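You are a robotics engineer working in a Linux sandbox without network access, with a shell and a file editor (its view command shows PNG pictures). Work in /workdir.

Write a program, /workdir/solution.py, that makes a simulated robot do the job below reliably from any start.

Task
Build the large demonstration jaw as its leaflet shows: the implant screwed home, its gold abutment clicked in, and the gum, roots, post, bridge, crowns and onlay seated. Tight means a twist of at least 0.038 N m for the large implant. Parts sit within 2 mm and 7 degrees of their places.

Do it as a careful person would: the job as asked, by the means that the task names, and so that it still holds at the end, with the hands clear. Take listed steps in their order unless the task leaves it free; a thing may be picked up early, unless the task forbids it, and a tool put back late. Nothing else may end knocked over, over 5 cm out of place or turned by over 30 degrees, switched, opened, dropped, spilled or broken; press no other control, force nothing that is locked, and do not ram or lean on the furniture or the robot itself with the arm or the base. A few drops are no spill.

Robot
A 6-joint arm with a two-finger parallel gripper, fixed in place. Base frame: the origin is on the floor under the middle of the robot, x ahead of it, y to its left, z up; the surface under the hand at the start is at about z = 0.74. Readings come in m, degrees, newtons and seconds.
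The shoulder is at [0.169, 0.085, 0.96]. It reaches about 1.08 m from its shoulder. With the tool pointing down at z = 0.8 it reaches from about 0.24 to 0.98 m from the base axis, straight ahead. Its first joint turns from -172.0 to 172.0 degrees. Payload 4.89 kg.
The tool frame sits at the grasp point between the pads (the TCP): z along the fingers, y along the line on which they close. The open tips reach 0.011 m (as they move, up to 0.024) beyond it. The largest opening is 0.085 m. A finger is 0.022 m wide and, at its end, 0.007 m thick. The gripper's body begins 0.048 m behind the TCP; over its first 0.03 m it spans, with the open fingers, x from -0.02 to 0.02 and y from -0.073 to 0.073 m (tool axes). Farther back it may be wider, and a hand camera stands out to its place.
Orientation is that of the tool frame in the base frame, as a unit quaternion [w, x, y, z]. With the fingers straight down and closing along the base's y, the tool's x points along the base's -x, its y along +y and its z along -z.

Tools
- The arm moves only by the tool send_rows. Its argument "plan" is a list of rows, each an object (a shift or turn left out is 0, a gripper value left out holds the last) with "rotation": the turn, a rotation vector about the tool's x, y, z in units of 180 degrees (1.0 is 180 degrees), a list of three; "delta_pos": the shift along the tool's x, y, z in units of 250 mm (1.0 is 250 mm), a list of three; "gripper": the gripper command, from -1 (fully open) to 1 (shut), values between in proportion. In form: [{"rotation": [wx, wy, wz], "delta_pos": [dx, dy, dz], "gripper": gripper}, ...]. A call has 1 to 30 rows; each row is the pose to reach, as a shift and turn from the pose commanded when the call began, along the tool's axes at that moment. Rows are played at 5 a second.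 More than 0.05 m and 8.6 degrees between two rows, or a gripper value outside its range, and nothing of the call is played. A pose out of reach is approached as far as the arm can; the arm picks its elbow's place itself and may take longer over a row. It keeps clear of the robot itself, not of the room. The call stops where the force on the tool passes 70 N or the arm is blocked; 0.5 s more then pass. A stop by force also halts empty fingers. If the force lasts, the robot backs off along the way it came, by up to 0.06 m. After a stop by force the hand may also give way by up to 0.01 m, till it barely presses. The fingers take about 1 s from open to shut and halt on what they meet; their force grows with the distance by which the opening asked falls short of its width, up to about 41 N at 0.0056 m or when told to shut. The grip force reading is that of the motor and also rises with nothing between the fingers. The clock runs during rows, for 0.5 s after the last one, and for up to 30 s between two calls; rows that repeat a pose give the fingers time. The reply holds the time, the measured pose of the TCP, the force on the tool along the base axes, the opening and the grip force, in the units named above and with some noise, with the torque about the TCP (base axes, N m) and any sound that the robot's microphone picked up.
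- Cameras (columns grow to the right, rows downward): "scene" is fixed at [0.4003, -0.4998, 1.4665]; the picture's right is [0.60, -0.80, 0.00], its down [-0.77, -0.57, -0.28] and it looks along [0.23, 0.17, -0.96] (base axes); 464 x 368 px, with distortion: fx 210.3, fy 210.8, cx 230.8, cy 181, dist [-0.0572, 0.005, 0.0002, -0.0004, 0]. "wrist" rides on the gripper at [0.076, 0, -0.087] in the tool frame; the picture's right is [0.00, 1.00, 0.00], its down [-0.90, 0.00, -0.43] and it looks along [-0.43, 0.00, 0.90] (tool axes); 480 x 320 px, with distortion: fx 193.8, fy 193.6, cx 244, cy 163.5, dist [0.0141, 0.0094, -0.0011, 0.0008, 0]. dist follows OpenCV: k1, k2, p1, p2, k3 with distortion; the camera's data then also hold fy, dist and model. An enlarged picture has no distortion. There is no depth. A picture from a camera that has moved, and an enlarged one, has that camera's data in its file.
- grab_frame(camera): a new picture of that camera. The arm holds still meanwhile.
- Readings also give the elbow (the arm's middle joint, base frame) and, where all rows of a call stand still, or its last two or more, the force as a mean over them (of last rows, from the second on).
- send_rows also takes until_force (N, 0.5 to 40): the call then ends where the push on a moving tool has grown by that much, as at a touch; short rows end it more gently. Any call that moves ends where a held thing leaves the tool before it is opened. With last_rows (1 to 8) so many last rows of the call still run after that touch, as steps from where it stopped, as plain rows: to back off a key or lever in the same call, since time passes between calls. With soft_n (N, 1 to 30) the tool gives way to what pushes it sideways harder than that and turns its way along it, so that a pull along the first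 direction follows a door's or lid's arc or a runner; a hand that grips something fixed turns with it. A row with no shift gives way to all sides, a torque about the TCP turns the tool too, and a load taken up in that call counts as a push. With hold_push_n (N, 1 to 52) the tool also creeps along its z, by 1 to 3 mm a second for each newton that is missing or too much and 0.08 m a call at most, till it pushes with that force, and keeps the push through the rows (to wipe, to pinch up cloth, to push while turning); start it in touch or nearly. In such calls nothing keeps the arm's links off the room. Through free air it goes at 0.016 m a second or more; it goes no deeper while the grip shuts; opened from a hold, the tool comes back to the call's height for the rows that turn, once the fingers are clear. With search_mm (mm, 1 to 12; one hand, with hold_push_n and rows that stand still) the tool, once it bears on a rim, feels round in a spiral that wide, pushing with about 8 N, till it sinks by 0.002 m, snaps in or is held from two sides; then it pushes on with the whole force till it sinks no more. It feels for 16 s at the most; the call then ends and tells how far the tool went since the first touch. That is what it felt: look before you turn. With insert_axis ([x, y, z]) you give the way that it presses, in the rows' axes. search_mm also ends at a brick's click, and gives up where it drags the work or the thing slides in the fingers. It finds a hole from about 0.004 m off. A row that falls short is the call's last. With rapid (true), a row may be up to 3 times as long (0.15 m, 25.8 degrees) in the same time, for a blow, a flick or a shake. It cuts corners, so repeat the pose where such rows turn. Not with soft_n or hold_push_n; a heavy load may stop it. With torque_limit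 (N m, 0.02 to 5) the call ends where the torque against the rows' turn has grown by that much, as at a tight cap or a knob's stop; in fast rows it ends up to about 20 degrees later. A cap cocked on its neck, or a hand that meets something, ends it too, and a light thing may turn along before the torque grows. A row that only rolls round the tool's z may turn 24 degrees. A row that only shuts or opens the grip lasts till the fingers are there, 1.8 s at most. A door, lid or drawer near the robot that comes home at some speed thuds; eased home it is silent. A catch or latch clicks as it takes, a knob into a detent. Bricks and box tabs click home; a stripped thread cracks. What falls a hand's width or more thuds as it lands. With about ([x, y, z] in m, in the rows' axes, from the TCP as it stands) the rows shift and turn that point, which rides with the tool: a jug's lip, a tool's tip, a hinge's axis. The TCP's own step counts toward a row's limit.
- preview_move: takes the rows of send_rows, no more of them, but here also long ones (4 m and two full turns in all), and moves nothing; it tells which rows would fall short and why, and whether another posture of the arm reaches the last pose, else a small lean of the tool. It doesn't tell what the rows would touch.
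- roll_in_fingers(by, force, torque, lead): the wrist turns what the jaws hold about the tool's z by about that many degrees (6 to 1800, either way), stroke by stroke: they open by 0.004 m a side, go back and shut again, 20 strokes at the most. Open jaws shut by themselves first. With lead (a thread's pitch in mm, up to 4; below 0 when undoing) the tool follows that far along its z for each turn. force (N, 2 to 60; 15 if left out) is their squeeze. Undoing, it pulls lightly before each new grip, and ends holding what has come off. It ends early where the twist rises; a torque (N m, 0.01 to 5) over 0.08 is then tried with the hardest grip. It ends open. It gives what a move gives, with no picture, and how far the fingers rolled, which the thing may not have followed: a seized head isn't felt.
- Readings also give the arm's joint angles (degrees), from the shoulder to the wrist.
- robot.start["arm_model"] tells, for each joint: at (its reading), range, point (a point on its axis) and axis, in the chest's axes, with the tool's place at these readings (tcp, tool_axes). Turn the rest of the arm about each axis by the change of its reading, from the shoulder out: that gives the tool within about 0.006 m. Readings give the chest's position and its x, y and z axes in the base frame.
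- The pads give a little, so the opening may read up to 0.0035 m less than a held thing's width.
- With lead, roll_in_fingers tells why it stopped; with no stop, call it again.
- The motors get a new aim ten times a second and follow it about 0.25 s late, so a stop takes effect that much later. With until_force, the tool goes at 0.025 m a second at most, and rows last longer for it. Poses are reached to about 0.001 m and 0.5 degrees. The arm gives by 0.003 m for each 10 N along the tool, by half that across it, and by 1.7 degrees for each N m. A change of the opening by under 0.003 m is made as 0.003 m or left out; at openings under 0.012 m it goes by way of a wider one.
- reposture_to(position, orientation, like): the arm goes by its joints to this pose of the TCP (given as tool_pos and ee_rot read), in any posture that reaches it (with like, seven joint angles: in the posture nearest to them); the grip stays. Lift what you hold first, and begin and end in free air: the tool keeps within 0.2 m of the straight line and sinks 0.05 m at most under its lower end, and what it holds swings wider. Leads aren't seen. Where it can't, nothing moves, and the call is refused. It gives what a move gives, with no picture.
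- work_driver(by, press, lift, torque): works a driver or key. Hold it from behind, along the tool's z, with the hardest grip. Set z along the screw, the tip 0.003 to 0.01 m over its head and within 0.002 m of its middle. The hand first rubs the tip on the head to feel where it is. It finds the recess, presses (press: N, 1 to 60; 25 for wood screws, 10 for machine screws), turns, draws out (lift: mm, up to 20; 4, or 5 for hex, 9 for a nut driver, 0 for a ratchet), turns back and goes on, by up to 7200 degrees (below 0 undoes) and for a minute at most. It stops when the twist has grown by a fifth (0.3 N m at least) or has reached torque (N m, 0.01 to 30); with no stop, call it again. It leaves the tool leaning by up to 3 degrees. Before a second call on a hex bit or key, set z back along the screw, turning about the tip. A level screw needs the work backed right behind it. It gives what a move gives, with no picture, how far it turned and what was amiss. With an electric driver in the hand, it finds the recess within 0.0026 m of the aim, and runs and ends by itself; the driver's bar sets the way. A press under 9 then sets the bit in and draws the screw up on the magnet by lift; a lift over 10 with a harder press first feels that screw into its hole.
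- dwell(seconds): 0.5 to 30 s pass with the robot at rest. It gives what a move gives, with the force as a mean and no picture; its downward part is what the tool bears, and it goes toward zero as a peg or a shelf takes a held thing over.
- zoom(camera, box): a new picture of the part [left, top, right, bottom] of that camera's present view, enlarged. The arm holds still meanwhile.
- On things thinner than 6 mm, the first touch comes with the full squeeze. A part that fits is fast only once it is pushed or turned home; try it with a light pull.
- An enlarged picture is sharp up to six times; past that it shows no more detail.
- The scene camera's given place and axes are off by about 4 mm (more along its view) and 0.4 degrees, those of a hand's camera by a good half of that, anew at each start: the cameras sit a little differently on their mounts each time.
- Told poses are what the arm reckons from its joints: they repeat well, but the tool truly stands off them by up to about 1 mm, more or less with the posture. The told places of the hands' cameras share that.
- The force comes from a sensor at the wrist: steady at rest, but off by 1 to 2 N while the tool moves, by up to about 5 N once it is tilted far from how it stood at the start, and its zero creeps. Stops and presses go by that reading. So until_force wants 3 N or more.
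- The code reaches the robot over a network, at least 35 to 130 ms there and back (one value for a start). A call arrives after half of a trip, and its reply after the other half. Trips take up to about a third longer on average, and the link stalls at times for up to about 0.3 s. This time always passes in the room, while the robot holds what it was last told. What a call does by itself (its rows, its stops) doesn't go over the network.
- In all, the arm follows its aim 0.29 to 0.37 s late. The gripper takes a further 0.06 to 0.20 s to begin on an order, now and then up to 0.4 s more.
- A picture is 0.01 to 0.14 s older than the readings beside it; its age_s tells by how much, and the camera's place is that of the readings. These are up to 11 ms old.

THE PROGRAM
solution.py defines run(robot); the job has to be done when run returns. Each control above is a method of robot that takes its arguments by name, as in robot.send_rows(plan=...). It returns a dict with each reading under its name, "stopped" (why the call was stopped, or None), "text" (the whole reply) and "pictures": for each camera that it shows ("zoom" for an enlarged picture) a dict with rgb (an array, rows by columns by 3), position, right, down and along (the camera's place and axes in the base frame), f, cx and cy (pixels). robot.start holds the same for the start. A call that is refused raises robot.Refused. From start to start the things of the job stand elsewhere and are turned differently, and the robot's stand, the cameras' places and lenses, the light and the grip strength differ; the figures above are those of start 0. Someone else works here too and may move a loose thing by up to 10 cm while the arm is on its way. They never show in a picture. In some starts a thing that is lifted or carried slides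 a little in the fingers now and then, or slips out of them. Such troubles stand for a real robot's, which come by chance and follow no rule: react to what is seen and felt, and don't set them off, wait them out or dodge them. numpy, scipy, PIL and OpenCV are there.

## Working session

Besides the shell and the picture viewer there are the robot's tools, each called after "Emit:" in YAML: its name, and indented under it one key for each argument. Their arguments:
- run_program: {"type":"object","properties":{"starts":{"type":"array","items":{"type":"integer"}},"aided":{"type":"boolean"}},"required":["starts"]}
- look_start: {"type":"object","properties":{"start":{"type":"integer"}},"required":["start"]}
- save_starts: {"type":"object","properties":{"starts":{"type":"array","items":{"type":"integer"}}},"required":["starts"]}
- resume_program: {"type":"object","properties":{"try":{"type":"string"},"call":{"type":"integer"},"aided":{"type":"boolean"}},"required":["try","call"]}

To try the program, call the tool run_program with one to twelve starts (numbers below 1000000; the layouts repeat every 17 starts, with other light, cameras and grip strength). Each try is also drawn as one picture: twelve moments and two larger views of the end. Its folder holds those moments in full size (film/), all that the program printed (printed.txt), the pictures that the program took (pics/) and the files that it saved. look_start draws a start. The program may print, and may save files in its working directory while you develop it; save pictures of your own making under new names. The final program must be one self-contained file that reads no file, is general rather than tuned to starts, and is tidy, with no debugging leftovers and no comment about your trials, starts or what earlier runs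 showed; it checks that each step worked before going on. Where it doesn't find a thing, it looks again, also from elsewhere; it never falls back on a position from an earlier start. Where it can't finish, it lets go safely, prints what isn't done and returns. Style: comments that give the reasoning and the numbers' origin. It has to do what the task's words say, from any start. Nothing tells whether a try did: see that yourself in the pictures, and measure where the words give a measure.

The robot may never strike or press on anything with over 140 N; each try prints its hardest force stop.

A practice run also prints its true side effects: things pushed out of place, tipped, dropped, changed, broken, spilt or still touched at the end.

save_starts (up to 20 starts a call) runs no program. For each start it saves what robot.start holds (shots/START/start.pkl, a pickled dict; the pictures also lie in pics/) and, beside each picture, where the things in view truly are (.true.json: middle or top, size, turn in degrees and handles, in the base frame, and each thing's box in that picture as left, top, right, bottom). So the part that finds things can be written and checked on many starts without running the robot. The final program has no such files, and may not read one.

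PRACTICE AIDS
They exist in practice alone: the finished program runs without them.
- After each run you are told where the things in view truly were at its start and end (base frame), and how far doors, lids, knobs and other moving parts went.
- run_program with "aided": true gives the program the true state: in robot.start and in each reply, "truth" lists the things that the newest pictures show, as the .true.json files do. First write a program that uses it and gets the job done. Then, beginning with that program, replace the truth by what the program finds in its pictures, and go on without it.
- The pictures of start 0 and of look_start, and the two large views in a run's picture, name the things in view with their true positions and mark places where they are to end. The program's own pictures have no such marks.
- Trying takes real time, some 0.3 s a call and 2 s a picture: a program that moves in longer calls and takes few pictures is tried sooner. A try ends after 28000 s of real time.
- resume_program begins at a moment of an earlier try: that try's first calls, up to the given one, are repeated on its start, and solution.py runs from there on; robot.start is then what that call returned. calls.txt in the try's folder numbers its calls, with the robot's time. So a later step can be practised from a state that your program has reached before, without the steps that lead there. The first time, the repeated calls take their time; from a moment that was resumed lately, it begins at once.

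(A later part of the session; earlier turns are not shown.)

Emit:
run_program:
  starts: [89,90,91,92,93,94,95,96,97,100]

```text
start 89: the program ran to its end; ended at 803 s after 479 calls; force stops 0; side effects: none; picture: runs/038_start89/film.png
truly, at the start (base frame, m): demonstration jaw block middle [0.597, -0.449, 0.769], turned -92.0 degrees; gum strip middle [0.685, -0.475, 0.745], turned -90.0 degrees; hollow canine root middle [0.416, -0.665, 0.763], turned 166.0 degrees; premolar root middle [0.516, -0.501, 0.769], turned -154.0 degrees; molar root middle [0.478, -0.249, 0.769], turned -123.0 degrees; drilled molar middle [0.705, -0.293, 0.769], turned 179.0 degrees; molar onlay middle [0.47, -0.639, 0.779], turned -90.0 degrees; large bridge middle [0.58, -0.273, 0.753], turned 177.0 degrees; large pointed crown middle [0.748, -0.498, 0.756], turned 60.0 degrees; large implant crown middle [0.403, -0.564, 0.753], turned -81.0 degrees; large implant middle [0.551, -0.201, 0.747], turned 115.0 degrees; implant abutment middle [0.47, -0.546, 0.779], turned -90.0 degrees; blue mailer middle [0.53, 0.09, 0.741], turned -90.0 degrees; blue mailer right outer wall middle [0.53, -0.023, 0.741], turned to -0.0 degrees (shut 90.0, open 0.0); blue mailer right back ear middle [0.617, -0.016, 0.741], turned to 0.0 degrees (shut 90.0, open 0.0); blue mailer back wall middle [0.618, 0.09, 0.741], turned to -0.0 degrees (shut 90.0, open 0.0)
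truly, at the end (base frame, m): demonstration jaw block middle [0.597, -0.449, 0.769], turned -92.0 degrees; gum strip middle [0.597, -0.449, 0.797], turned -92.0 degrees; drilled molar middle [0.595, -0.517, 0.79], turned -92.0 degrees; molar onlay middle [0.595, -0.517, 0.823], turned -93.0 degrees; large bridge middle [0.597, -0.458, 0.82], turned -91.0 degrees; large pointed crown middle [0.599, -0.379, 0.822], turned -92.0 degrees; large implant crown middle [0.599, -0.403, 0.821], turned -92.0 degrees; large implant middle [0.598, -0.403, 0.786], turned 92.0 degrees; root rack middle [0.47, -0.475, 0.758], turned -90.0 degrees; address label middle [0.672, -0.145, 0.815], turned -90.0 degrees; label feeder middle [0.706, -0.145, 0.777], turned -90.0 degrees; blue mailer right inner wall middle [0.53, -0.087, 0.741], turned to 0.0 degrees (shut 90.0, open 0.0); blue mailer right wall top middle [0.53, -0.055, 0.741], turned to 0.0 degrees (shut 90.0, open 0.0); demonstration jaw leaflet middle [0.907, -0.421, 0.873], turned -95.0 degrees; blue mailer right outer wall middle [0.53, -0.023, 0.741], turned to -0.0 degrees (shut 90.0, open 0.0); blue mailer right back ear middle [0.617, -0.016, 0.741], turned to 0.0 degrees (shut 90.0, open 0.0)
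truly, parts that move: blue mailer right outer wall turns from 90 (shut) to 0 (open) degrees: -0 at the start, -0 to -0 on the way, -0 at the end; blue mailer right back ear turns from 90 (shut) to 0 (open) degrees: 0 at the start, 0 to 0 on the way, 0 at the end; blue mailer back wall turns from 90 (shut) to 0 (open) degrees: -0 at the start, -0 to -0 on the way, -0 at the end; blue mailer right front ear turns from 90 (shut) to 0 (open) degrees: -0 at the start, -0 to -0 on the way, -0 at the end; blue mailer right wall top turns from 90 (shut) to 0 (open) degrees: 0 at the start, 0 to 0 on the way, 0 at the end; blue mailer right inner wall turns from 90 (shut) to 0 (open) degrees: 0 at the start, 0 to 0 on the way, 0 at the end; blue mailer right lid wing turns from 90 (shut) to 0 (open) degrees: 0 at the start, 0 to 0 on the way, 0 at the end; blue mailer tuck flap turns from 90 (shut) to 0 (open) degrees: -0 at the start, -0 to -0 on the way, -0 at the end
The jaw is built.

start 90: the program ran to its end; ended at 880 s after 514 calls; force stops 0; side effects: none; picture: runs/038_start90/film.png
truly, at the start (base frame, m): demonstration jaw block middle [0.588, -0.41, 0.769], turned -95.0 degrees; gum strip middle [0.685, -0.425, 0.745], turned -90.0 degrees; hollow canine root middle [0.514, -0.438, 0.763], turned -88.0 degrees; premolar root middle [0.406, -0.212, 0.769], turned 175.0 degrees; molar root middle [0.454, -0.157, 0.769], turned 90.0 degrees; drilled molar middle [0.734, -0.506, 0.769], turned 126.0 degrees; core post middle [0.47, -0.308, 0.776], turned -90.0 degrees; molar onlay middle [0.47, -0.589, 0.779], turned -90.0 degrees; large bridge middle [0.694, -0.227, 0.753], turned -140.0 degrees; large pointed crown middle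 [0.624, -0.62, 0.756], turned -160.0 degrees; large implant crown middle [0.41, -0.581, 0.753], turned 171.0 degrees; large implant middle [0.385, -0.302, 0.747], turned -179.0 degrees; implant abutment middle [0.47, -0.496, 0.779], turned -90.0 degrees; root rack middle [0.47, -0.425, 0.758], turned -90.0 degrees
truly, at the end (base frame, m): demonstration jaw block middle [0.589, -0.41, 0.769], turned -95.0 degrees; gum strip middle [0.588, -0.41, 0.797], turned -95.0 degrees; hollow canine root middle [0.594, -0.34, 0.784], turned 85.0 degrees; molar onlay middle [0.582, -0.478, 0.823], turned -96.0 degrees; large bridge middle [0.588, -0.419, 0.82], turned -94.0 degrees; large pointed crown middle [0.594, -0.34, 0.822], turned -95.0 degrees; large implant crown middle [0.593, -0.364, 0.821], turned -95.0 degrees; large implant middle [0.592, -0.364, 0.786], turned 90.0 degrees; root rack middle [0.47, -0.425, 0.758], turned -90.0 degrees; label feeder middle [0.706, -0.095, 0.777], turned -90.0 degrees; blue mailer right inner wall middle [0.53, -0.037, 0.741], turned to 0.0 degrees (shut 90.0, open 0.0); blue mailer right wall top middle [0.53, -0.005, 0.741], turned to 0.0 degrees (shut 90.0, open 0.0); demonstration jaw leaflet middle [0.927, -0.348, 0.873], turned -101.0 degrees; blue mailer right outer wall middle [0.53, 0.027, 0.741], turned to -0.0 degrees (shut 90.0, open 0.0); blue mailer right front ear middle [0.443, 0.034, 0.741], turned to -0.0 degrees (shut 90.0, open 0.0)
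truly, parts that move: blue mailer right outer wall turns from 90 (shut) to 0 (open) degrees: -0 at the start, -0 to -0 on the way, -0 at the end; blue mailer right front ear turns from 90 (shut) to 0 (open) degrees: -0 at the start, -0 to -0 on the way, -0 at the end; blue mailer right wall top turns from 90 (shut) to 0 (open) degrees: 0 at the start, 0 to 0 on the way, 0 at the end; blue mailer right inner wall turns from 90 (shut) to 0 (open) degrees: 0 at the start, 0 to 0 on the way, 0 at the end; blue mailer right back ear turns from 90 (shut) to 0 (open) degrees: 0 at the start, 0 to 0 on the way, 0 at the end; blue mailer front wall turns from 90 (shut) to 0 (open) degrees: 0 at the start, 0 to 0 on the way, 0 at the end; blue mailer right lid wing turns from 90 (shut) to 0 (open) degrees: 0 at the start, 0 to 0 on the way, 0 at the end; blue mailer tuck flap turns from 90 (shut) to 0 (open) degrees: -0 at the start, -0 to -0 on the way, -0 at the end
implant crown: the fingers did not close on the implant crown
The jaw is built.

start 91: the program ran to its end; ended at 953 s after 528 calls; force stops 0; side effects: none; picture: runs/038_start91/film.png
truly, at the start (base frame, m): demonstration jaw block middle [0.63, -0.479, 0.769], turned -96.0 degrees; gum strip middle [0.735, -0.475, 0.745], turned -90.0 degrees; hollow canine root middle [0.574, -0.296, 0.763], turned 84.0 degrees; premolar root middle [0.752, -0.586, 0.769], turned -3.0 degrees; molar root middle [0.74, -0.337, 0.769], turned 19.0 degrees; drilled molar middle [0.635, -0.232, 0.769], turned 155.0 degrees; core post middle [0.51, -0.35, 0.776], turned -90.0 degrees; molar onlay middle [0.512, -0.632, 0.779], turned -90.0 degrees; large bridge middle [0.499, -0.18, 0.753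], turned -89.0 degrees; large pointed crown middle [0.831, -0.502, 0.756], turned -120.0 degrees; large implant crown middle [0.796, -0.611, 0.753], turned 90.0 degrees; large implant middle [0.428, -0.339, 0.746], turned -148.0 degrees; implant abutment middle [0.511, -0.538, 0.779], turned -90.0 degrees; address label middle [0.722, -0.145, 0.815], turned -90.0 degrees; blue mailer right inner wall middle [0.58, -0.087, 0.741], turned to 0.0 degrees (shut 90.0, open 0.0); blue mailer right wall top middle [0.58, -0.055, 0.741], turned to 0.0 degrees (shut 90.0, open 0.0)
truly, at the end (base frame, m): demonstration jaw block middle [0.63, -0.479, 0.769], turned -96.0 degrees; gum strip middle [0.63, -0.479, 0.797], turned -96.0 degrees; hollow canine root middle [0.637, -0.41, 0.784], turned -97.0 degrees; drilled molar middle [0.622, -0.547, 0.79], turned -97.0 degrees; molar onlay middle [0.622, -0.547, 0.823], turned -98.0 degrees; large bridge middle [0.629, -0.488, 0.82], turned -96.0 degrees; large pointed crown middle [0.637, -0.409, 0.822], turned -96.0 degrees; large implant crown middle [0.635, -0.433, 0.821], turned -96.0 degrees; root rack middle [0.511, -0.467, 0.758], turned -89.0 degrees; address label middle [0.722, -0.145, 0.815], turned -90.0 degrees; label feeder middle [0.756, -0.145, 0.777], turned -90.0 degrees; blue mailer right inner wall middle [0.58, -0.087, 0.741], turned to 0.0 degrees (shut 90.0, open 0.0); blue mailer right wall top middle [0.58, -0.055, 0.741], turned to 0.0 degrees (shut 90.0, open 0.0); demonstration jaw leaflet middle [0.975, -0.468, 0.873], turned -94.0 degrees; blue mailer right outer wall middle [0.58, -0.023, 0.741], turned to -0.0 degrees (shut 90.0, open 0.0)
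truly, parts that move: blue mailer right inner wall turns from 90 (shut) to 0 (open) degrees: 0 at the start, 0 to 0 on the way, 0 at the end; blue mailer right wall top turns from 90 (shut) to 0 (open) degrees: 0 at the start, 0 to 0 on the way, 0 at the end; blue mailer right outer wall turns from 90 (shut) to 0 (open) degrees: -0 at the start, -0 to -0 on the way, -0 at the end; blue mailer right front ear turns from 90 (shut) to 0 (open) degrees: -0 at the start, -0 to -0 on the way, -0 at the end; blue mailer right back ear turns from 90 (shut) to 0 (open) degrees: 0 at the start, 0 to 0 on the way, 0 at the end
The jaw is built.

start 92: the program ran to its end; ended at 1102 s after 689 calls; force stops 0; side effects: none; picture: runs/038_start92/film.png
truly, at the start (base frame, m): demonstration jaw block middle [0.576, -0.44, 0.769], turned -88.0 degrees; gum strip middle [0.691, -0.418, 0.745], turned -89.0 degrees; hollow canine root middle [0.771, -0.42, 0.763], turned 167.0 degrees; premolar root middle [0.417, -0.486, 0.769], turned 53.0 degrees; molar root middle [0.415, -0.204, 0.769], turned -129.0 degrees; drilled molar middle [0.492, -0.186, 0.769], turned -152.0 degrees; core post middle [0.487, -0.363, 0.776], turned -91.0 degrees; molar onlay middle [0.481, -0.644, 0.779], turned -91.0 degrees; large bridge middle [0.587, -0.226, 0.753], turned 132.0 degrees; large pointed crown middle [0.757, -0.596, 0.756], turned 67.0 degrees; large implant crown middle [0.415, -0.667, 0.753], turned -161.0 degrees; large implant middle [0.695, -0.555, 0.747], turned 71.0 degrees; implant abutment middle [0.483, -0.551, 0.779], turned -91.0 degrees; root rack middle [0.485, -0.48, 0.758], turned -91.0 degrees
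truly, at the end (base frame, m): demonstration jaw block middle [0.576, -0.439, 0.769], turned -88.0 degrees; gum strip middle [0.576, -0.439, 0.797], turned -88.0 degrees; molar onlay middle [0.577, -0.507, 0.823], turned -90.0 degrees; large bridge middle [0.576, -0.449, 0.82], turned -88.0 degrees; large pointed crown middle [0.573, -0.369, 0.822], turned -88.0 degrees; large implant crown middle [0.575, -0.393, 0.821], turned -89.0 degrees; large implant middle [0.574, -0.393, 0.786], turned 95.0 degrees; root rack middle [0.485, -0.48, 0.758], turned -91.0 degrees; address label middle [0.672, -0.145, 0.815], turned -90.0 degrees; label feeder middle [0.706, -0.145, 0.777], turned -90.0 degrees; blue mailer right inner wall middle [0.53, -0.087, 0.741], turned to 0.0 degrees (shut 90.0, open 0.0); blue mailer right outer wall middle [0.53, -0.023, 0.741], turned to -0.0 degrees (shut 90.0, open 0.0); blue mailer right back ear middle [0.617, -0.016, 0.741], turned to 0.0 degrees (shut 90.0, open 0.0); blue mailer right front ear middle [0.443, -0.016, 0.741], turned to -0.0 degrees (shut 90.0, open 0.0)
truly, parts that move: blue mailer right front ear turns from 90 (shut) to 0 (open) degrees: -0 at the start, -0 to -0 on the way, -0 at the end; blue mailer front wall turns from 90 (shut) to 0 (open) degrees: 0 at the start, 0 to 0 on the way, 0 at the end; blue mailer right outer wall turns from 90 (shut) to 0 (open) degrees: -0 at the start, -0 to -0 on the way, -0 at the end; blue mailer right inner wall turns from 90 (shut) to 0 (open) degrees: 0 at the start, 0 to 0 on the way, 0 at the end; blue mailer right wall top turns from 90 (shut) to 0 (open) degrees: 0 at the start, 0 to 0 on the way, 0 at the end; blue mailer right back ear turns from 90 (shut) to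 0 (open) degrees: 0 at the start, 0 to 0 on the way, 0 at the end; blue mailer right lid wing turns from 90 (shut) to 0 (open) degrees: 0 at the start, 0 to 0 on the way, 0 at the end; blue mailer back wall turns from 90 (shut) to 0 (open) degrees: -0 at the start, -0 to -0 on the way, -0 at the end
pointed crown: it did not go in
The jaw is built.

start 93: the program ran to its end; ended at 827 s after 482 calls; force stops 0; side effects: none; picture: runs/038_start93/film.png
truly, at the start (base frame, m): demonstration jaw block middle [0.692, -0.503, 0.769], turned -88.0 degrees; gum strip middle [0.785, -0.475, 0.745], turned -90.0 degrees; hollow canine root middle [0.615, -0.424, 0.763], turned -117.0 degrees; premolar root middle [0.501, -0.359, 0.769], turned 138.0 degrees; molar root middle [0.767, -0.341, 0.769], turned 177.0 degrees; drilled molar middle [0.678, -0.34, 0.769], turned -163.0 degrees; core post middle [0.57, -0.358, 0.776], turned -90.0 degrees; molar onlay middle [0.57, -0.639, 0.779], turned -90.0 degrees; large bridge middle [0.546, -0.192, 0.753], turned -162.0 degrees; large pointed crown middle [0.508, -0.519, 0.756], turned -79.0 degrees; large implant crown middle [0.773, -0.643, 0.753], turned 95.0 degrees; large implant middle [0.849, -0.459, 0.747], turned 136.0 degrees; implant abutment middle [0.57, -0.546, 0.779], turned -90.0 degrees; root rack middle [0.57, -0.475, 0.758], turned -90.0 degrees
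truly, at the end (base frame, m): demonstration jaw block middle [0.692, -0.503, 0.769], turned -88.0 degrees; gum strip middle [0.692, -0.504, 0.797], turned -88.0 degrees; hollow canine root middle [0.689, -0.433, 0.784], turned 92.0 degrees; drilled molar middle [0.694, -0.572, 0.79], turned -88.0 degrees; molar onlay middle [0.695, -0.572, 0.823], turned -88.0 degrees; large bridge middle [0.692, -0.512, 0.82], turned -88.0 degrees; large pointed crown middle [0.69, -0.433, 0.822], turned -86.0 degrees; large implant crown middle [0.691, -0.457, 0.821], turned -88.0 degrees; large implant middle [0.69, -0.457, 0.786], turned 110.0 degrees; root rack middle [0.57, -0.475, 0.758], turned -90.0 degrees; address label middle [0.772, -0.145, 0.815], turned -90.0 degrees; label feeder middle [0.806, -0.145, 0.777], turned -90.0 degrees; blue mailer right inner wall middle [0.63, -0.087, 0.741], turned to 0.0 degrees (shut 90.0, open 0.0); demonstration jaw leaflet middle [1.024, -0.4, 0.873], turned -82.0 degrees; blue mailer right wall top middle [0.63, -0.055, 0.741], turned to 0.0 degrees (shut 90.0, open 0.0)
truly, parts that move: blue mailer right front ear turns from 90 (shut) to 0 (open) degrees: -0 at the start, -0 to -0 on the way, -0 at the end; blue mailer right wall top turns from 90 (shut) to 0 (open) degrees: 0 at the start, 0 to 0 on the way, 0 at the end; blue mailer right inner wall turns from 90 (shut) to 0 (open) degrees: 0 at the start, 0 to 0 on the way, 0 at the end; blue mailer right back ear turns from 90 (shut) to 0 (open) degrees: 0 at the start, 0 to 0 on the way, 0 at the end; blue mailer right lid wing turns from 90 (shut) to 0 (open) degrees: 0 at the start, 0 to 0 on the way, 0 at the end; blue mailer right outer wall turns from 90 (shut)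 to 0 (open) degrees: -0 at the start, -0 to -0 on the way, -0 at the end
The jaw is built.

start 94: the program ran to its end; ended at 1020 s after 530 calls; force stops 0; side effects: none; picture: runs/038_start94/film.png
truly, at the start (base frame, m): demonstration jaw block middle [0.673, -0.387, 0.769], turned -84.0 degrees; gum strip middle [0.793, -0.359, 0.745], turned -89.0 degrees; hollow canine root middle [0.688, -0.068, 0.763], turned 10.0 degrees; premolar root middle [0.749, -0.569, 0.769], turned -50.0 degrees; molar root middle [0.511, -0.337, 0.769], turned 167.0 degrees; drilled molar middle [0.517, -0.137, 0.769], turned 143.0 degrees; core post middle [0.57, -0.258, 0.776], turned -90.0 degrees; molar onlay middle [0.57, -0.539, 0.779], turned -90.0 degrees; large bridge middle [0.663, -0.216, 0.753], turned -159.0 degrees; large pointed crown middle [0.847, -0.507, 0.756], turned -15.0 degrees; large implant crown middle [0.801, -0.539, 0.753], turned 162.0 degrees; large implant middle [0.761, -0.162, 0.747], turned 141.0 degrees; implant abutment middle [0.57, -0.446, 0.779], turned -90.0 degrees; address label middle [0.772, -0.045, 0.815], turned -90.0 degrees; blue mailer right inner wall middle [0.63, 0.013, 0.741], turned to 0.0 degrees (shut 90.0, open 0.0); blue mailer right front ear middle [0.543, 0.084, 0.741], turned to -0.0 degrees (shut 90.0, open 0.0)
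truly, at the end (base frame, m): demonstration jaw block middle [0.673, -0.387, 0.769], turned -84.0 degrees; gum strip middle [0.673, -0.387, 0.797], turned -84.0 degrees; hollow canine root middle [0.665, -0.318, 0.784], turned 96.0 degrees; drilled molar middle [0.679, -0.455, 0.79], turned -85.0 degrees; molar onlay middle [0.679, -0.455, 0.823], turned -85.0 degrees; large bridge middle [0.673, -0.397, 0.82], turned -83.0 degrees; large pointed crown middle [0.666, -0.317, 0.822], turned -83.0 degrees; large implant crown middle [0.668, -0.341, 0.821], turned -84.0 degrees; large implant middle [0.668, -0.341, 0.786], turned 100.0 degrees; root rack middle [0.57, -0.375, 0.758], turned -90.0 degrees; address label middle [0.772, -0.045, 0.815], turned -90.0 degrees; label feeder middle [0.806, -0.045, 0.777], turned -90.0 degrees; blue mailer right inner wall middle [0.63, 0.013, 0.741], turned to 0.0 degrees (shut 90.0, open 0.0); demonstration jaw leaflet middle [0.99, -0.352, 0.873], turned -94.0 degrees; blue mailer right wall top middle [0.63, 0.045, 0.741], turned to 0.0 degrees (shut 90.0, open 0.0)
truly, parts that move: blue mailer right inner wall turns from 90 (shut) to 0 (open) degrees: 0 at the start, 0 to 0 on the way, 0 at the end; blue mailer right front ear turns from 90 (shut) to 0 (open) degrees: -0 at the start, -0 to -0 on the way, -0 at the end; blue mailer right wall top turns from 90 (shut) to 0 (open) degrees: 0 at the start, 0 to 0 on the way, 0 at the end; blue mailer right outer wall turns from 90 (shut) to 0 (open) degrees: -0 at the start, -0 to -0 on the way, -0 at the end; blue mailer right lid wing turns from 90 (shut) to 0 (open) degrees: 0 at the start, 0 to 0 on the way, 0 at the end; blue mailer front wall turns from 90 (shut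) to 0 (open) degrees: 0 at the start, 0 to 0 on the way, 0 at the end; blue mailer lid turns from 90 (shut) to 0 (open) degrees: -0 at the start, -0 to -0 on the way, -0 at the end
pointed crown: the arm was stopped on its way (stopped in row 7: the held thing left the tool; the commanded pose is now the measured one)
The jaw is built.

start 95: the program ran to its end; ended at 875 s after 509 calls; force stops 0; side effects: none; picture: runs/038_start95/film.png
truly, at the start (base frame, m): demonstration jaw block middle [0.609, -0.464, 0.769], turned -88.0 degrees; gum strip middle [0.714, -0.502, 0.745], turned -84.0 degrees; hollow canine root middle [0.609, -0.319, 0.763], turned -25.0 degrees; premolar root middle [0.636, -0.627, 0.769], turned -73.0 degrees; molar root middle [0.8, -0.445, 0.769], turned -11.0 degrees; drilled molar middle [0.442, -0.357, 0.769], turned 60.0 degrees; core post middle [0.51, -0.385, 0.776], turned -89.0 degrees; molar onlay middle [0.514, -0.666, 0.779], turned -89.0 degrees; large bridge middle [0.574, -0.215, 0.753], turned 44.0 degrees; large pointed crown middle [0.58, -0.64, 0.756], turned 135.0 degrees; large implant crown middle [0.713, -0.659, 0.753], turned -9.0 degrees; large implant middle [0.446, -0.6, 0.747], turned 131.0 degrees; implant abutment middle [0.513, -0.573, 0.779], turned -89.0 degrees; address label middle [0.722, -0.145, 0.815], turned -90.0 degrees; blue mailer right inner wall middle [0.58, -0.087, 0.741], turned to 0.0 degrees (shut 90.0, open 0.0); blue mailer right wall top middle [0.58, -0.055, 0.741], turned to 0.0 degrees (shut 90.0, open 0.0)
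truly, at the end (base frame, m): demonstration jaw block middle [0.609, -0.463, 0.769], turned -88.0 degrees; gum strip middle [0.609, -0.463, 0.797], turned -88.0 degrees; hollow canine root middle [0.606, -0.393, 0.784], turned 92.0 degrees; drilled molar middle [0.611, -0.532, 0.79], turned -88.0 degrees; molar onlay middle [0.612, -0.532, 0.823], turned -90.0 degrees; large bridge middle [0.609, -0.473, 0.82], turned -88.0 degrees; large pointed crown middle [0.607, -0.393, 0.822], turned -87.0 degrees; large implant crown middle [0.608, -0.417, 0.821], turned -88.0 degrees; root rack middle [0.512, -0.502, 0.758], turned -89.0 degrees; address label middle [0.722, -0.145, 0.815], turned -90.0 degrees; label feeder middle [0.756, -0.145, 0.777], turned -90.0 degrees; blue mailer right inner wall middle [0.58, -0.087, 0.741], turned to 0.0 degrees (shut 90.0, open 0.0); blue mailer right wall top middle [0.58, -0.055, 0.741], turned to 0.0 degrees (shut 90.0, open 0.0); blue mailer right outer wall middle [0.58, -0.023, 0.741], turned to -0.0 degrees (shut 90.0, open 0.0); blue mailer right front ear middle [0.493, -0.016, 0.741], turned to -0.0 degrees (shut 90.0, open 0.0); blue mailer right back ear middle [0.667, -0.016, 0.741], turned to 0.0 degrees (shut 90.0, open 0.0)
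truly, parts that move: blue mailer right inner wall turns from 90 (shut) to 0 (open) degrees: 0 at the start, 0 to 0 on the way, 0 at the end; blue mailer right wall top turns from 90 (shut) to 0 (open) degrees: 0 at the start, 0 to 0 on the way, 0 at the end; blue mailer right front ear turns from 90 (shut) to 0 (open) degrees: -0 at the start, -0 to -0 on the way, -0 at the end; blue mailer right outer wall turns from 90 (shut) to 0 (open) degrees: -0 at the start, -0 to -0 on the way, -0 at the end; blue mailer right back ear turns from 90 (shut) to 0 (open) degrees: 0 at the start, 0 to 0 on the way, 0 at the end; blue mailer right lid wing turns from 90 (shut) to 0 (open) degrees: 0 at the start, 0 to 0 on the way, 0 at the end; blue mailer front wall turns from 90 (shut) to 0 (open) degrees: 0 at the start, 0 to 0 on the way, 0 at the end; blue mailer lid turns from 90 (shut) to 0 (open) degrees: -0 at the start, -0 to -0 on the way, -0 at the end
implant: the fingers did not close on the implant
The jaw is built.

start 96: the program ran to its end; ended at 162 s after 30 calls; force stops 0; side effects: none; picture: runs/038_start96/film.png
truly, at the start (base frame, m): demonstration jaw block middle [0.597, -0.416, 0.769], turned -91.0 degrees; gum strip middle [0.697, -0.395, 0.745], turned -87.0 degrees; hollow canine root middle [0.734, -0.421, 0.751], turned 167.0 degrees; premolar root middle [0.413, -0.481, 0.769], turned -177.0 degrees; molar root middle [0.598, -0.192, 0.769], turned 91.0 degrees; drilled molar middle [0.594, -0.244, 0.769], turned 57.0 degrees; core post middle [0.51, -0.232, 0.776], turned -90.0 degrees; molar onlay middle [0.512, -0.514, 0.779], turned -90.0 degrees; large bridge middle [0.668, -0.209, 0.753], turned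 -84.0 degrees; large pointed crown middle [0.764, -0.437, 0.756], turned 134.0 degrees; large implant crown middle [0.425, -0.307, 0.753], turned 30.0 degrees; large implant middle [0.445, -0.538, 0.747], turned -161.0 degrees; implant abutment middle [0.511, -0.42, 0.779], turned -90.0 degrees; root rack middle [0.511, -0.35, 0.758], turned -90.0 degrees; address label middle [0.672, -0.045, 0.815], turned -90.0 degrees; blue mailer right inner wall middle [0.53, 0.013, 0.741], turned to 0.0 degrees (shut 90.0, open 0.0)
truly, at the end (base frame, m): demonstration jaw block middle [0.597, -0.416, 0.769], turned -91.0 degrees; gum strip middle [0.697, -0.395, 0.745], turned -87.0 degrees; hollow canine root middle [0.734, -0.421, 0.751], turned 167.0 degrees; premolar root middle [0.413, -0.481, 0.769], turned -177.0 degrees; molar root middle [0.598, -0.192, 0.769], turned 91.0 degrees; drilled molar middle [0.594, -0.244, 0.769], turned 57.0 degrees; core post middle [0.51, -0.232, 0.776], turned -90.0 degrees; molar onlay middle [0.512, -0.514, 0.779], turned -90.0 degrees; large bridge middle [0.668, -0.209, 0.753], turned -84.0 degrees; large implant crown middle [0.425, -0.307, 0.753], turned 30.0 degrees; implant abutment middle [0.511, -0.42, 0.779], turned -90.0 degrees
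truly, parts that move: blue mailer right inner wall turns from 90 (shut) to 0 (open) degrees: 0 at the start, 0 to 0 on the way, 0 at the end; blue mailer right outer wall turns from 90 (shut) to 0 (open) degrees: -0 at the start, -0 to -0 on the way, -0 at the end; blue mailer right wall top turns from 90 (shut) to 0 (open) degrees: 0 at the start, 0 to 0 on the way, 0 at the end; blue mailer right front ear turns from 90 (shut) to 0 (open) degrees: -0 at the start, -0 to -0 on the way, -0 at the end
implant: the block was not found
implant: the arm was stopped on its way (it fell short)
implant: the arm was stopped on its way (it fell short)
implant: the arm was stopped on its way (it fell short)
implant: the arm was stopped on its way (it fell short)
implant: a pose is out of reach
implant: the arm was stopped on its way (it fell short)
implant: the arm was stopped on its way (it fell short)
implant: the arm was stopped on its way (it fell short)
Stopped: the implant could not be seated. Not done: implant, gum, canine root, premolar root, molar root, drilled molar, post, abutment, bridge, pointed crown, implant crown, onlay
The hand could not be drawn back: a pose is out of reach
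The hand could not be drawn back: a pose is out of reach
The hand could not be drawn back: a pose is out of reach

start 97: the program ran to its end; ended at 736 s after 437 calls; force stops 0; side effects: none; picture: runs/038_start97/film.png
truly, at the start (base frame, m): demonstration jaw block middle [0.518, -0.554, 0.769], turned -97.0 degrees; gum strip middle [0.633, -0.57, 0.745], turned -87.0 degrees; hollow canine root middle [0.469, -0.767, 0.763], turned -174.0 degrees; premolar root middle [0.372, -0.628, 0.769], turned -168.0 degrees; molar root middle [0.357, -0.71, 0.769], turned -2.0 degrees; drilled molar middle [0.42, -0.598, 0.774], turned -90.0 degrees; core post middle [0.42, -0.458, 0.776], turned -90.0 degrees; molar onlay middle [0.42, -0.739, 0.779], turned -90.0 degrees; large bridge middle [0.617, -0.382, 0.753], turned -33.0 degrees; large pointed crown middle [0.346, -0.479, 0.756], turned 99.0 degrees; large implant crown middle [0.356, -0.79, 0.753], turned 21.0 degrees; large implant middle [0.664, -0.753, 0.747], turned 35.0 degrees; root rack middle [0.42, -0.575, 0.758], turned -90.0 degrees
truly, at the end (base frame, m): demonstration jaw block middle [0.517, -0.554, 0.769], turned -97.0 degrees; gum strip middle [0.517, -0.553, 0.797], turned -97.0 degrees; hollow canine root middle [0.526, -0.484, 0.784], turned 83.0 degrees; molar onlay middle [0.509, -0.621, 0.823], turned -99.0 degrees; large bridge middle [0.516, -0.563, 0.82], turned -97.0 degrees; large pointed crown middle [0.526, -0.484, 0.822], turned -98.0 degrees; large implant crown middle [0.523, -0.508, 0.821], turned -98.0 degrees; large implant middle [0.523, -0.508, 0.786], turned 87.0 degrees; root rack middle [0.42, -0.575, 0.758], turned -90.0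 degrees; address label middle [0.622, -0.245, 0.815], turned -90.0 degrees; label feeder middle [0.656, -0.245, 0.777], turned -90.0 degrees; blue mailer right inner wall middle [0.48, -0.187, 0.741], turned to 0.0 degrees (shut 90.0, open 0.0); demonstration jaw leaflet middle [0.824, -0.553, 0.873], turned -92.0 degrees; blue mailer right outer wall middle [0.48, -0.123, 0.741], turned to -0.0 degrees (shut 90.0, open 0.0); blue mailer right back ear middle [0.567, -0.116, 0.741], turned to 0.0 degrees (shut 90.0, open 0.0); blue mailer right front ear middle [0.393, -0.116, 0.741], turned to -0.0 degrees (shut 90.0, open 0.0)
truly, parts that move: blue mailer right outer wall turns from 90 (shut) to 0 (open) degrees: -0 at the start, -0 to -0 on the way, -0 at the end; blue mailer right front ear turns from 90 (shut) to 0 (open) degrees: -0 at the start, -0 to -0 on the way, -0 at the end; blue mailer right inner wall turns from 90 (shut) to 0 (open) degrees: 0 at the start, 0 to 0 on the way, 0 at the end; blue mailer right wall top turns from 90 (shut) to 0 (open) degrees: 0 at the start, 0 to 0 on the way, 0 at the end; blue mailer right lid wing turns from 90 (shut) to 0 (open) degrees: 0 at the start, 0 to 0 on the way, 0 at the end; blue mailer right back ear turns from 90 (shut) to 0 (open) degrees: 0 at the start, 0 to 0 on the way, 0 at the end
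The jaw is built.

start 100: the program ran to its end; ended at 747 s after 439 calls; force stops 0; side effects: none; picture: runs/038_start100/film.png
truly, at the start (base frame, m): demonstration jaw block middle [0.581, -0.514, 0.769], turned -91.0 degrees; gum strip middle [0.694, -0.594, 0.745], turned -102.0 degrees; hollow canine root middle [0.75, -0.427, 0.763], turned -164.0 degrees; premolar root middle [0.512, -0.555, 0.769], turned -161.0 degrees; molar root middle [0.413, -0.529, 0.769], turned -67.0 degrees; drilled molar middle [0.395, -0.637, 0.769], turned 62.0 degrees; core post middle [0.47, -0.408, 0.776], turned -90.0 degrees; molar onlay middle [0.47, -0.689, 0.779], turned -90.0 degrees; large bridge middle [0.457, -0.261, 0.753], turned -36.0 degrees; large pointed crown middle [0.54, -0.71, 0.756], turned 106.0 degrees; large implant crown middle [0.453, -0.744, 0.753], turned -70.0 degrees; large implant middle [0.731, -0.575, 0.753], turned -7.0 degrees; implant abutment middle [0.47, -0.596, 0.779], turned -90.0 degrees; root rack middle [0.47, -0.525, 0.758], turned -90.0 degrees; blue mailer right inner wall middle [0.53, -0.137, 0.741], turned to 0.0 degrees (shut 90.0, open 0.0); address label middle [0.672, -0.195, 0.815], turned -90.0 degrees
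truly, at the end (base frame, m): demonstration jaw block middle [0.58, -0.514, 0.769], turned -91.0 degrees; gum strip middle [0.58, -0.514, 0.797], turned -91.0 degrees; hollow canine root middle [0.581, -0.444, 0.784], turned -91.0 degrees; drilled molar middle [0.579, -0.582, 0.79], turned -91.0 degrees; molar onlay middle [0.579, -0.582, 0.823], turned -93.0 degrees; large bridge middle [0.58, -0.523, 0.82], turned -90.0 degrees; large pointed crown middle [0.581, -0.443, 0.822], turned -91.0 degrees; large implant crown middle [0.582, -0.468, 0.821], turned -91.0 degrees; large implant middle [0.581, -0.467, 0.786], turned 88.0 degrees; root rack middle [0.47, -0.525, 0.758], turned -90.0 degrees; address label middle [0.672, -0.195, 0.815], turned -90.0 degrees; label feeder middle [0.706, -0.195, 0.777], turned -90.0 degrees; blue mailer right inner wall middle [0.53, -0.137, 0.741], turned to 0.0 degrees (shut 90.0, open 0.0); blue mailer right wall top middle [0.53, -0.105, 0.741], turned to 0.0 degrees (shut 90.0, open 0.0); demonstration jaw leaflet middle [0.918, -0.441, 0.873], turned -88.0 degrees; blue mailer right outer wall middle [0.53, -0.073, 0.741], turned to -0.0 degrees (shut 90.0, open 0.0)
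truly, parts that move: blue mailer right inner wall turns from 90 (shut) to 0 (open) degrees: 0 at the start, 0 to 0 on the way, 0 at the end; blue mailer right front ear turns from 90 (shut) to 0 (open) degrees: -0 at the start, -0 to -0 on the way, -0 at the end; blue mailer right outer wall turns from 90 (shut) to 0 (open) degrees: -0 at the start, -0 to -0 on the way, -0 at the end; blue mailer right wall top turns from 90 (shut) to 0 (open) degrees: 0 at the start, 0 to 0 on the way, 0 at the end; blue mailer right back ear turns from 90 (shut) to 0 (open) degrees: 0 at the start, 0 to 0 on the way, 0 at the end; blue mailer right lid wing turns from 90 (shut) to 0 (open) degrees: 0 at the start, 0 to 0 on the way, 0 at the end
The jaw is built.
```

```bash
cp /workdir/solution.py /workdir/dev/good_038.py.txt; cd /workdir/runs/038_start96; cat calls.txt | tr '\n' ';'; ls pics film; sed -n 1,54p /workdir/dev/arm.py; cat /workdir/dev/find.py
```

```text
1 0.1 s zoom;2 11.9 s send_rows;3 12.0 s zoom;4 25.3 s send_rows;5 25.5 s zoom;6 33.5 s zoom;7 45.6 s send_rows;8 45.7 s zoom;9 57.5 s send_rows;10 57.6 s zoom;11 69.5 s send_rows;12 69.6 s zoom;13 80.6 s send_rows;14 80.7 s zoom;15 91.5 s send_rows;16 91.7 s zoom;17 102.5 s send_rows;18 102.7 s zoom;19 112.9 s send_rows;20 113.1 s zoom;21 122.7 s send_rows;22 122.8 s zoom;23 132.9 s send_rows;24 133.1 s zoom;25 140.3 s zoom;26 147.5 s send_rows;27 147.7 s zoom;28 155.0 s send_rows;29 155.2 s zoom;30 162.3 s send_rows;film:
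00_0s.png
01_12s.png
02_34s.png
03_46s.png
04_57s.png
05_81s.png
06_92s.png
07_113s.png
08_123s.png
09_133s.png
10_155s.png
11_162s.png

pics:
000_scene.json
000_scene.png
000_wrist.json
000_wrist.png
001_zoom.json
001_zoom.png
004_zoom.json
004_zoom.png
007_zoom.json
007_zoom.png
008_zoom.json
008_zoom.png
012_zoom.json
012_zoom.png
015_zoom.json
015_zoom.png
018_zoom.json
018_zoom.png
021_zoom.json
021_zoom.png
024_zoom.json
024_zoom.png
027_zoom.json
027_zoom.png
030_zoom.json
030_zoom.png
033_zoom.json
033_zoom.png
036_zoom.json
036_zoom.png
037_zoom.json
037_zoom.png
040_zoom.json
040_zoom.png
043_zoom.json
043_zoom.png


class Trouble(Exception):
    """A step did not work; the message says which."""


DOWN = np.diag([-1.0, 1.0, -1.0])  # fingers straight down, closing along the base's y
OPEN = 0.085
BALL = np.array([rot(UP, turn) @ rot(EY, slope) @ EX for turn in range(0, 360, 30) for slope in (0, 25, 50, 75)])


def tip_reach(opening):
    """How far the fingertips stand beyond the TCP: they swing on 57 mm links, from 11 mm when open to 24."""
    return np.sqrt(0.05715 ** 2 - (opening / 2 - 0.00587) ** 2) - 0.03285


def outward(point):
    return unit(point * [1, 1, 0])


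class Arm:
    """Motion and kinematics. Rows count from the commanded pose, which isn't told, so it is tracked as aim."""

    def __init__(self, robot):
        self.robot = robot
        start, model = robot.start, robot.start["arm_model"]
        self.joints = [i for i, axis in enumerate(model["axis"]) if any(axis)]
        chest = frame(start["chest position"], np.array(start["chest axes"]).T)
        self.rest, self.limits = np.array(model["at"])[self.joints], np.array(model["range"])[self.joints]
        self.pivots = place(chest, np.array(model["point"])[self.joints])
        self.axes = np.array([unit(chest[:3, :3] @ model["axis"][i]) for i in self.joints])
        self.tool = chest @ frame(model["tcp"], Rotation.from_matrix(np.array(model["tool_axes"]).T).as_matrix())
        self.read(start)
        self.aim = self.pose

    def read(self, reply):
        w, x, y, z = reply["ee_rot"]
        self.pose = frame(reply["tool_pos"], Rotation.from_quat([x, y, z, w]).as_matrix())
        self.angles = np.array(reply["joint angles"])[self.joints]
        self.force = np.array(reply.get("mean force", reply["ft_force"]))
        self.opening, self.reply = reply["grip_width"], reply
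        return reply

    def forward(self, angles):
        """The tool's pose, and a point on each joint's axis and that axis."""
        turns = Rotation.from_rotvec(self.axes * np.radians(angles - self.rest)[:, None]).as_matrix()
        T, pivots, axes = np.eye(4), [], []
        for turn, pivot, axis in zip(turns, self.pivots, self.axes):
            pivots.append(place(T, pivot))
            axes.append(T[:3, :3] @ axis)
            T = T @ frame(pivot - turn @ pivot, turn)
        return T @ self.tool, np.array(pivots), np.array(axes)

    def solve(self, T, near=None):


def find_bar(shape, views, centre, span, cell=2 * MM):
    """Likely poses of the block, the rack or the gum within the span around a point of the table, best first.
    The pictures are redrawn as from straight above at the level of its upper face, where that face has its
    true form, and that form is tried at every place and heading."""
    level = shape.points[-1, 2]  # the last points are a rim's
    steps = np.arange(-span, span, cell)
    grid = centre + np.dstack([*np.meshgrid(steps, steps), np.full((len(steps),) * 2, level)])
    edges, seen = 0, 0
    for view in views:
        pixels = view.project(grid)[0]
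        valid = view.inside(pixels, 4)
        if valid.sum() > 500:
            size = view.f * cell / (view.eye[2] - centre[2])
            picture = sample(cv2.GaussianBlur(view.rgb, (0, 0), 0.4 * size), np.clip(pixels, 0, view.size - 1))
            edges, seen = edges + directions(edge_tensor(picture, valid), 0.5) * valid[..., None], seen + valid
    if not np.any(seen):
        return []
    edges = cv2.split((edges / np.maximum(seen, 1)[..., None]).astype(np.float32))
    above = View({"rgb": np.zeros((3000, 3000, 0)), "f": 1e5, "cx": 1500, "cy": 1500}, frame([0, 0, 15], rot(EX, 180)))
    points, _, normals = outline(shape, np.eye(4), above, count=500)
    top = np.abs(points[:, 2] - level) < 1.5 * MM
    points, normals = points[top, :2] @ [1, 1j], normals[top] @ [1, -1j]
    half, peaks = int(shape.radius / cell) + 2, []
    for heading in np.arange(0, 2 * np.pi, 2.5 * cell / shape.radius):
        turn = np.exp(1j * heading)
        stencil = np.zeros((2 * half + 1,) * 2, complex)
        at = np.round(points * turn / cell) + half * (1 + 1j)
        np.add.at(stencil, (at.imag.astype(int), at.real.astype(int)), (normals * turn) ** 2 / len(points))
        score = sum(cv2.filter2D(edge, -1, part.astype(np.float32), borderType=cv2.BORDER_CONSTANT)
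                    for edge, part in zip(edges, (stencil.real, stencil.imag)))
        row, column = np.unravel_index(score.argmax(), score.shape)
        peaks.append((score.max(), frame(grid[row, column] - UP * level, rot(UP, np.degrees(heading)))))
    return distinct(peaks, shape, 4)


def candidates(part, rests, spot, views, others, reach=0.02):
    """(score, pose) of a part that lies in one of these ways with its middle within reach of the spot: for each
    heading, the place where its outline matches best."""
    shape, steps = part.shape, np.linspace(-reach, reach, 19)
    shifts = np.dstack([*np.meshgrid(steps, steps), np.zeros((19, 19))]).reshape(-1, 1, 3)
    for rest in rests:
        span = 360 / (part.twins if abs(rest[2, 2]) > 0.99 else 1)
        for heading in np.arange(0, span, min(20, np.degrees(0.008 / shape.radius))):
            pose, total, count = frame(spot, rot(UP, heading)) @ rest, 0, 0
            for view in views:
                local, _, normals = outline(shape, pose, view, others, 50)
                pixels, depth = view.project(place(pose, local) + shifts)
                if len(local):
                    edges = sample(view.directions(round(1.2 * MM * view.f / depth.mean() * 2) / 2), pixels)
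                    wanted = (normals @ [1, 1j]) ** 2
                    total, count = total + edges[..., 0] @ wanted.real + edges[..., 1] @ wanted.imag, count + len(local)
            if count:
                yield total.max() / max(count, 20 * len(views)), shifted(pose, shifts[total.argmax(), 0])


def facing(views, point, count=4):
    """The views that show this point best: large, and not at the picture's rim."""
    views = [view for view in views if view.inside(view.project(point)[0], 12)]
    return sorted(views, key=lambda view: np.linalg.norm(view.eye - point) / view.f)[:count]


def distinct(scored, shape, count, accept=lambda pose: True):
    """The best of these (score, pose) that differ by over 8 mm somewhere on the shape."""
    kept = []
    for score, pose in sorted(scored, key=first, reverse=True):
        if len(kept) < count and all(distance(shape, pose, other) > 0.008 for _, other in kept) and accept(pose):
            kept.append((score, pose))
    return kept


def distance(shape, a, b):
    return np.linalg.norm(place(a - b, shape.points), axis=1).max()
```

View /workdir/runs/038_start96/film.png

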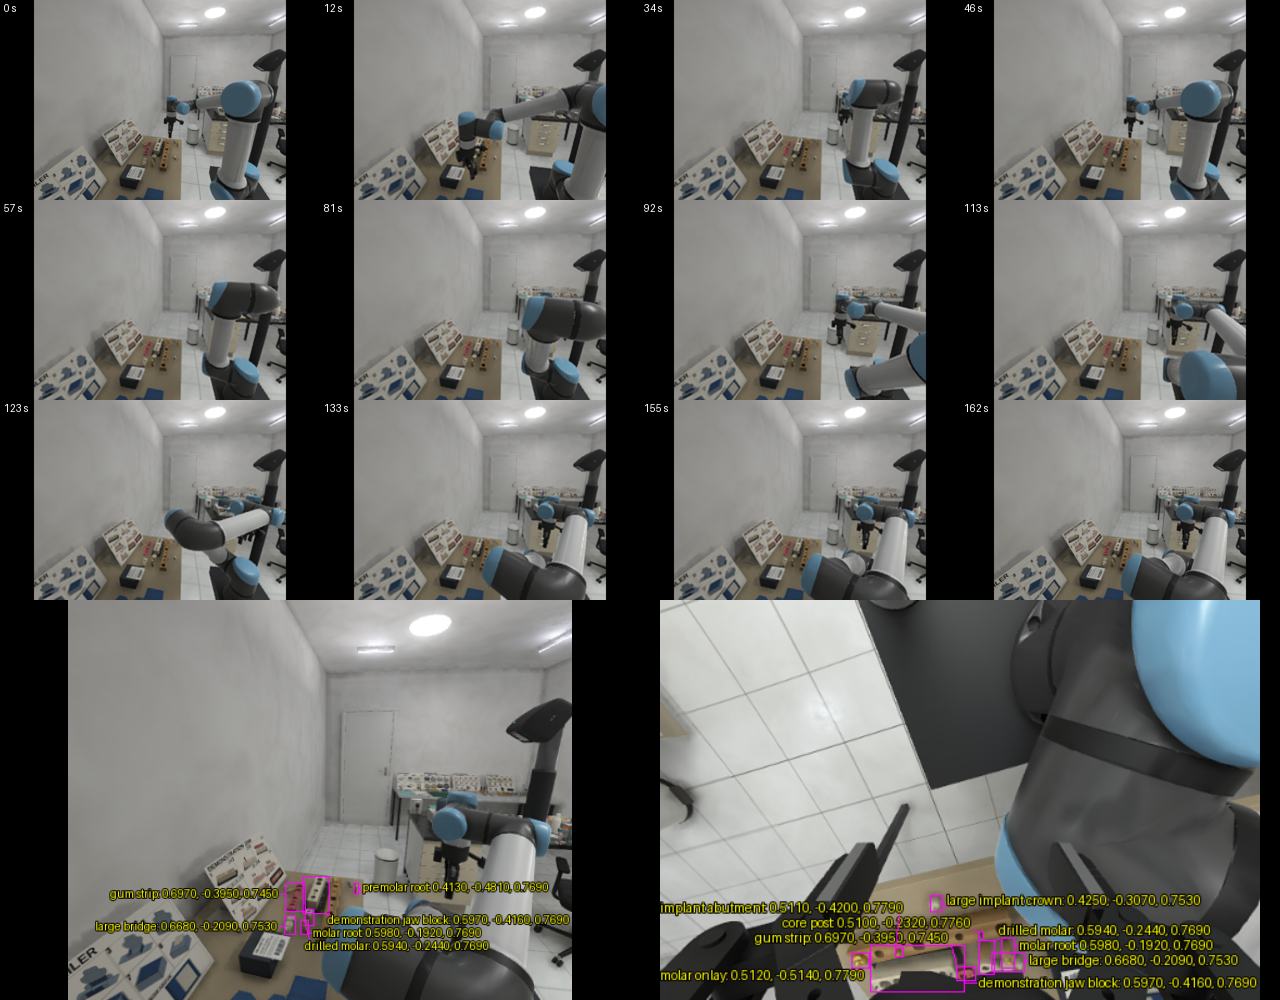

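```bash
cd /workdir/runs/038_start96/pics; cat 000_scene.json; echo; cat 001_zoom.json; echo; python -c "
import cv2,numpy as np
ims=[cv2.imread(f) for f in ('000_scene.png','001_zoom.png','004_zoom.png','007_zoom.png')]
print([i.shape for i in ims])
h,w=ims[1].shape[:2]
ims=[cv2.resize(i,(640,int(640*h/w))) for i in ims]
cv2.imwrite('/workdir/m1.png',np.vstack([np.hstack(ims[:2]),np.hstack(ims[2:])]))"
```

```text
{"position": [0.4006, 0.497, 1.4669], "right": [-0.9805, -0.1967, 0.0], "down": [-0.046, 0.2291, -0.9723], "along": [0.1913, -0.9533, -0.2337], "f": 205.5, "cx": 230.8, "cy": 181.0, "fy": 206.0, "dist": [-0.0572, 0.005, 0.0002, -0.0004, 0], "model": "radial", "age_s": 0.121}
{"position": [0.4006, 0.497, 1.4669], "right": [-0.9805, -0.1967, 0.0], "down": [-0.046, 0.2291, -0.9723], "along": [0.1913, -0.9533, -0.2337], "f": 181.4, "cx": 230.0, "cy": 183.8, "age_s": 0.077}
[(368, 464, 3), (374, 464, 3), (374, 464, 3), (374, 464, 3)]
```

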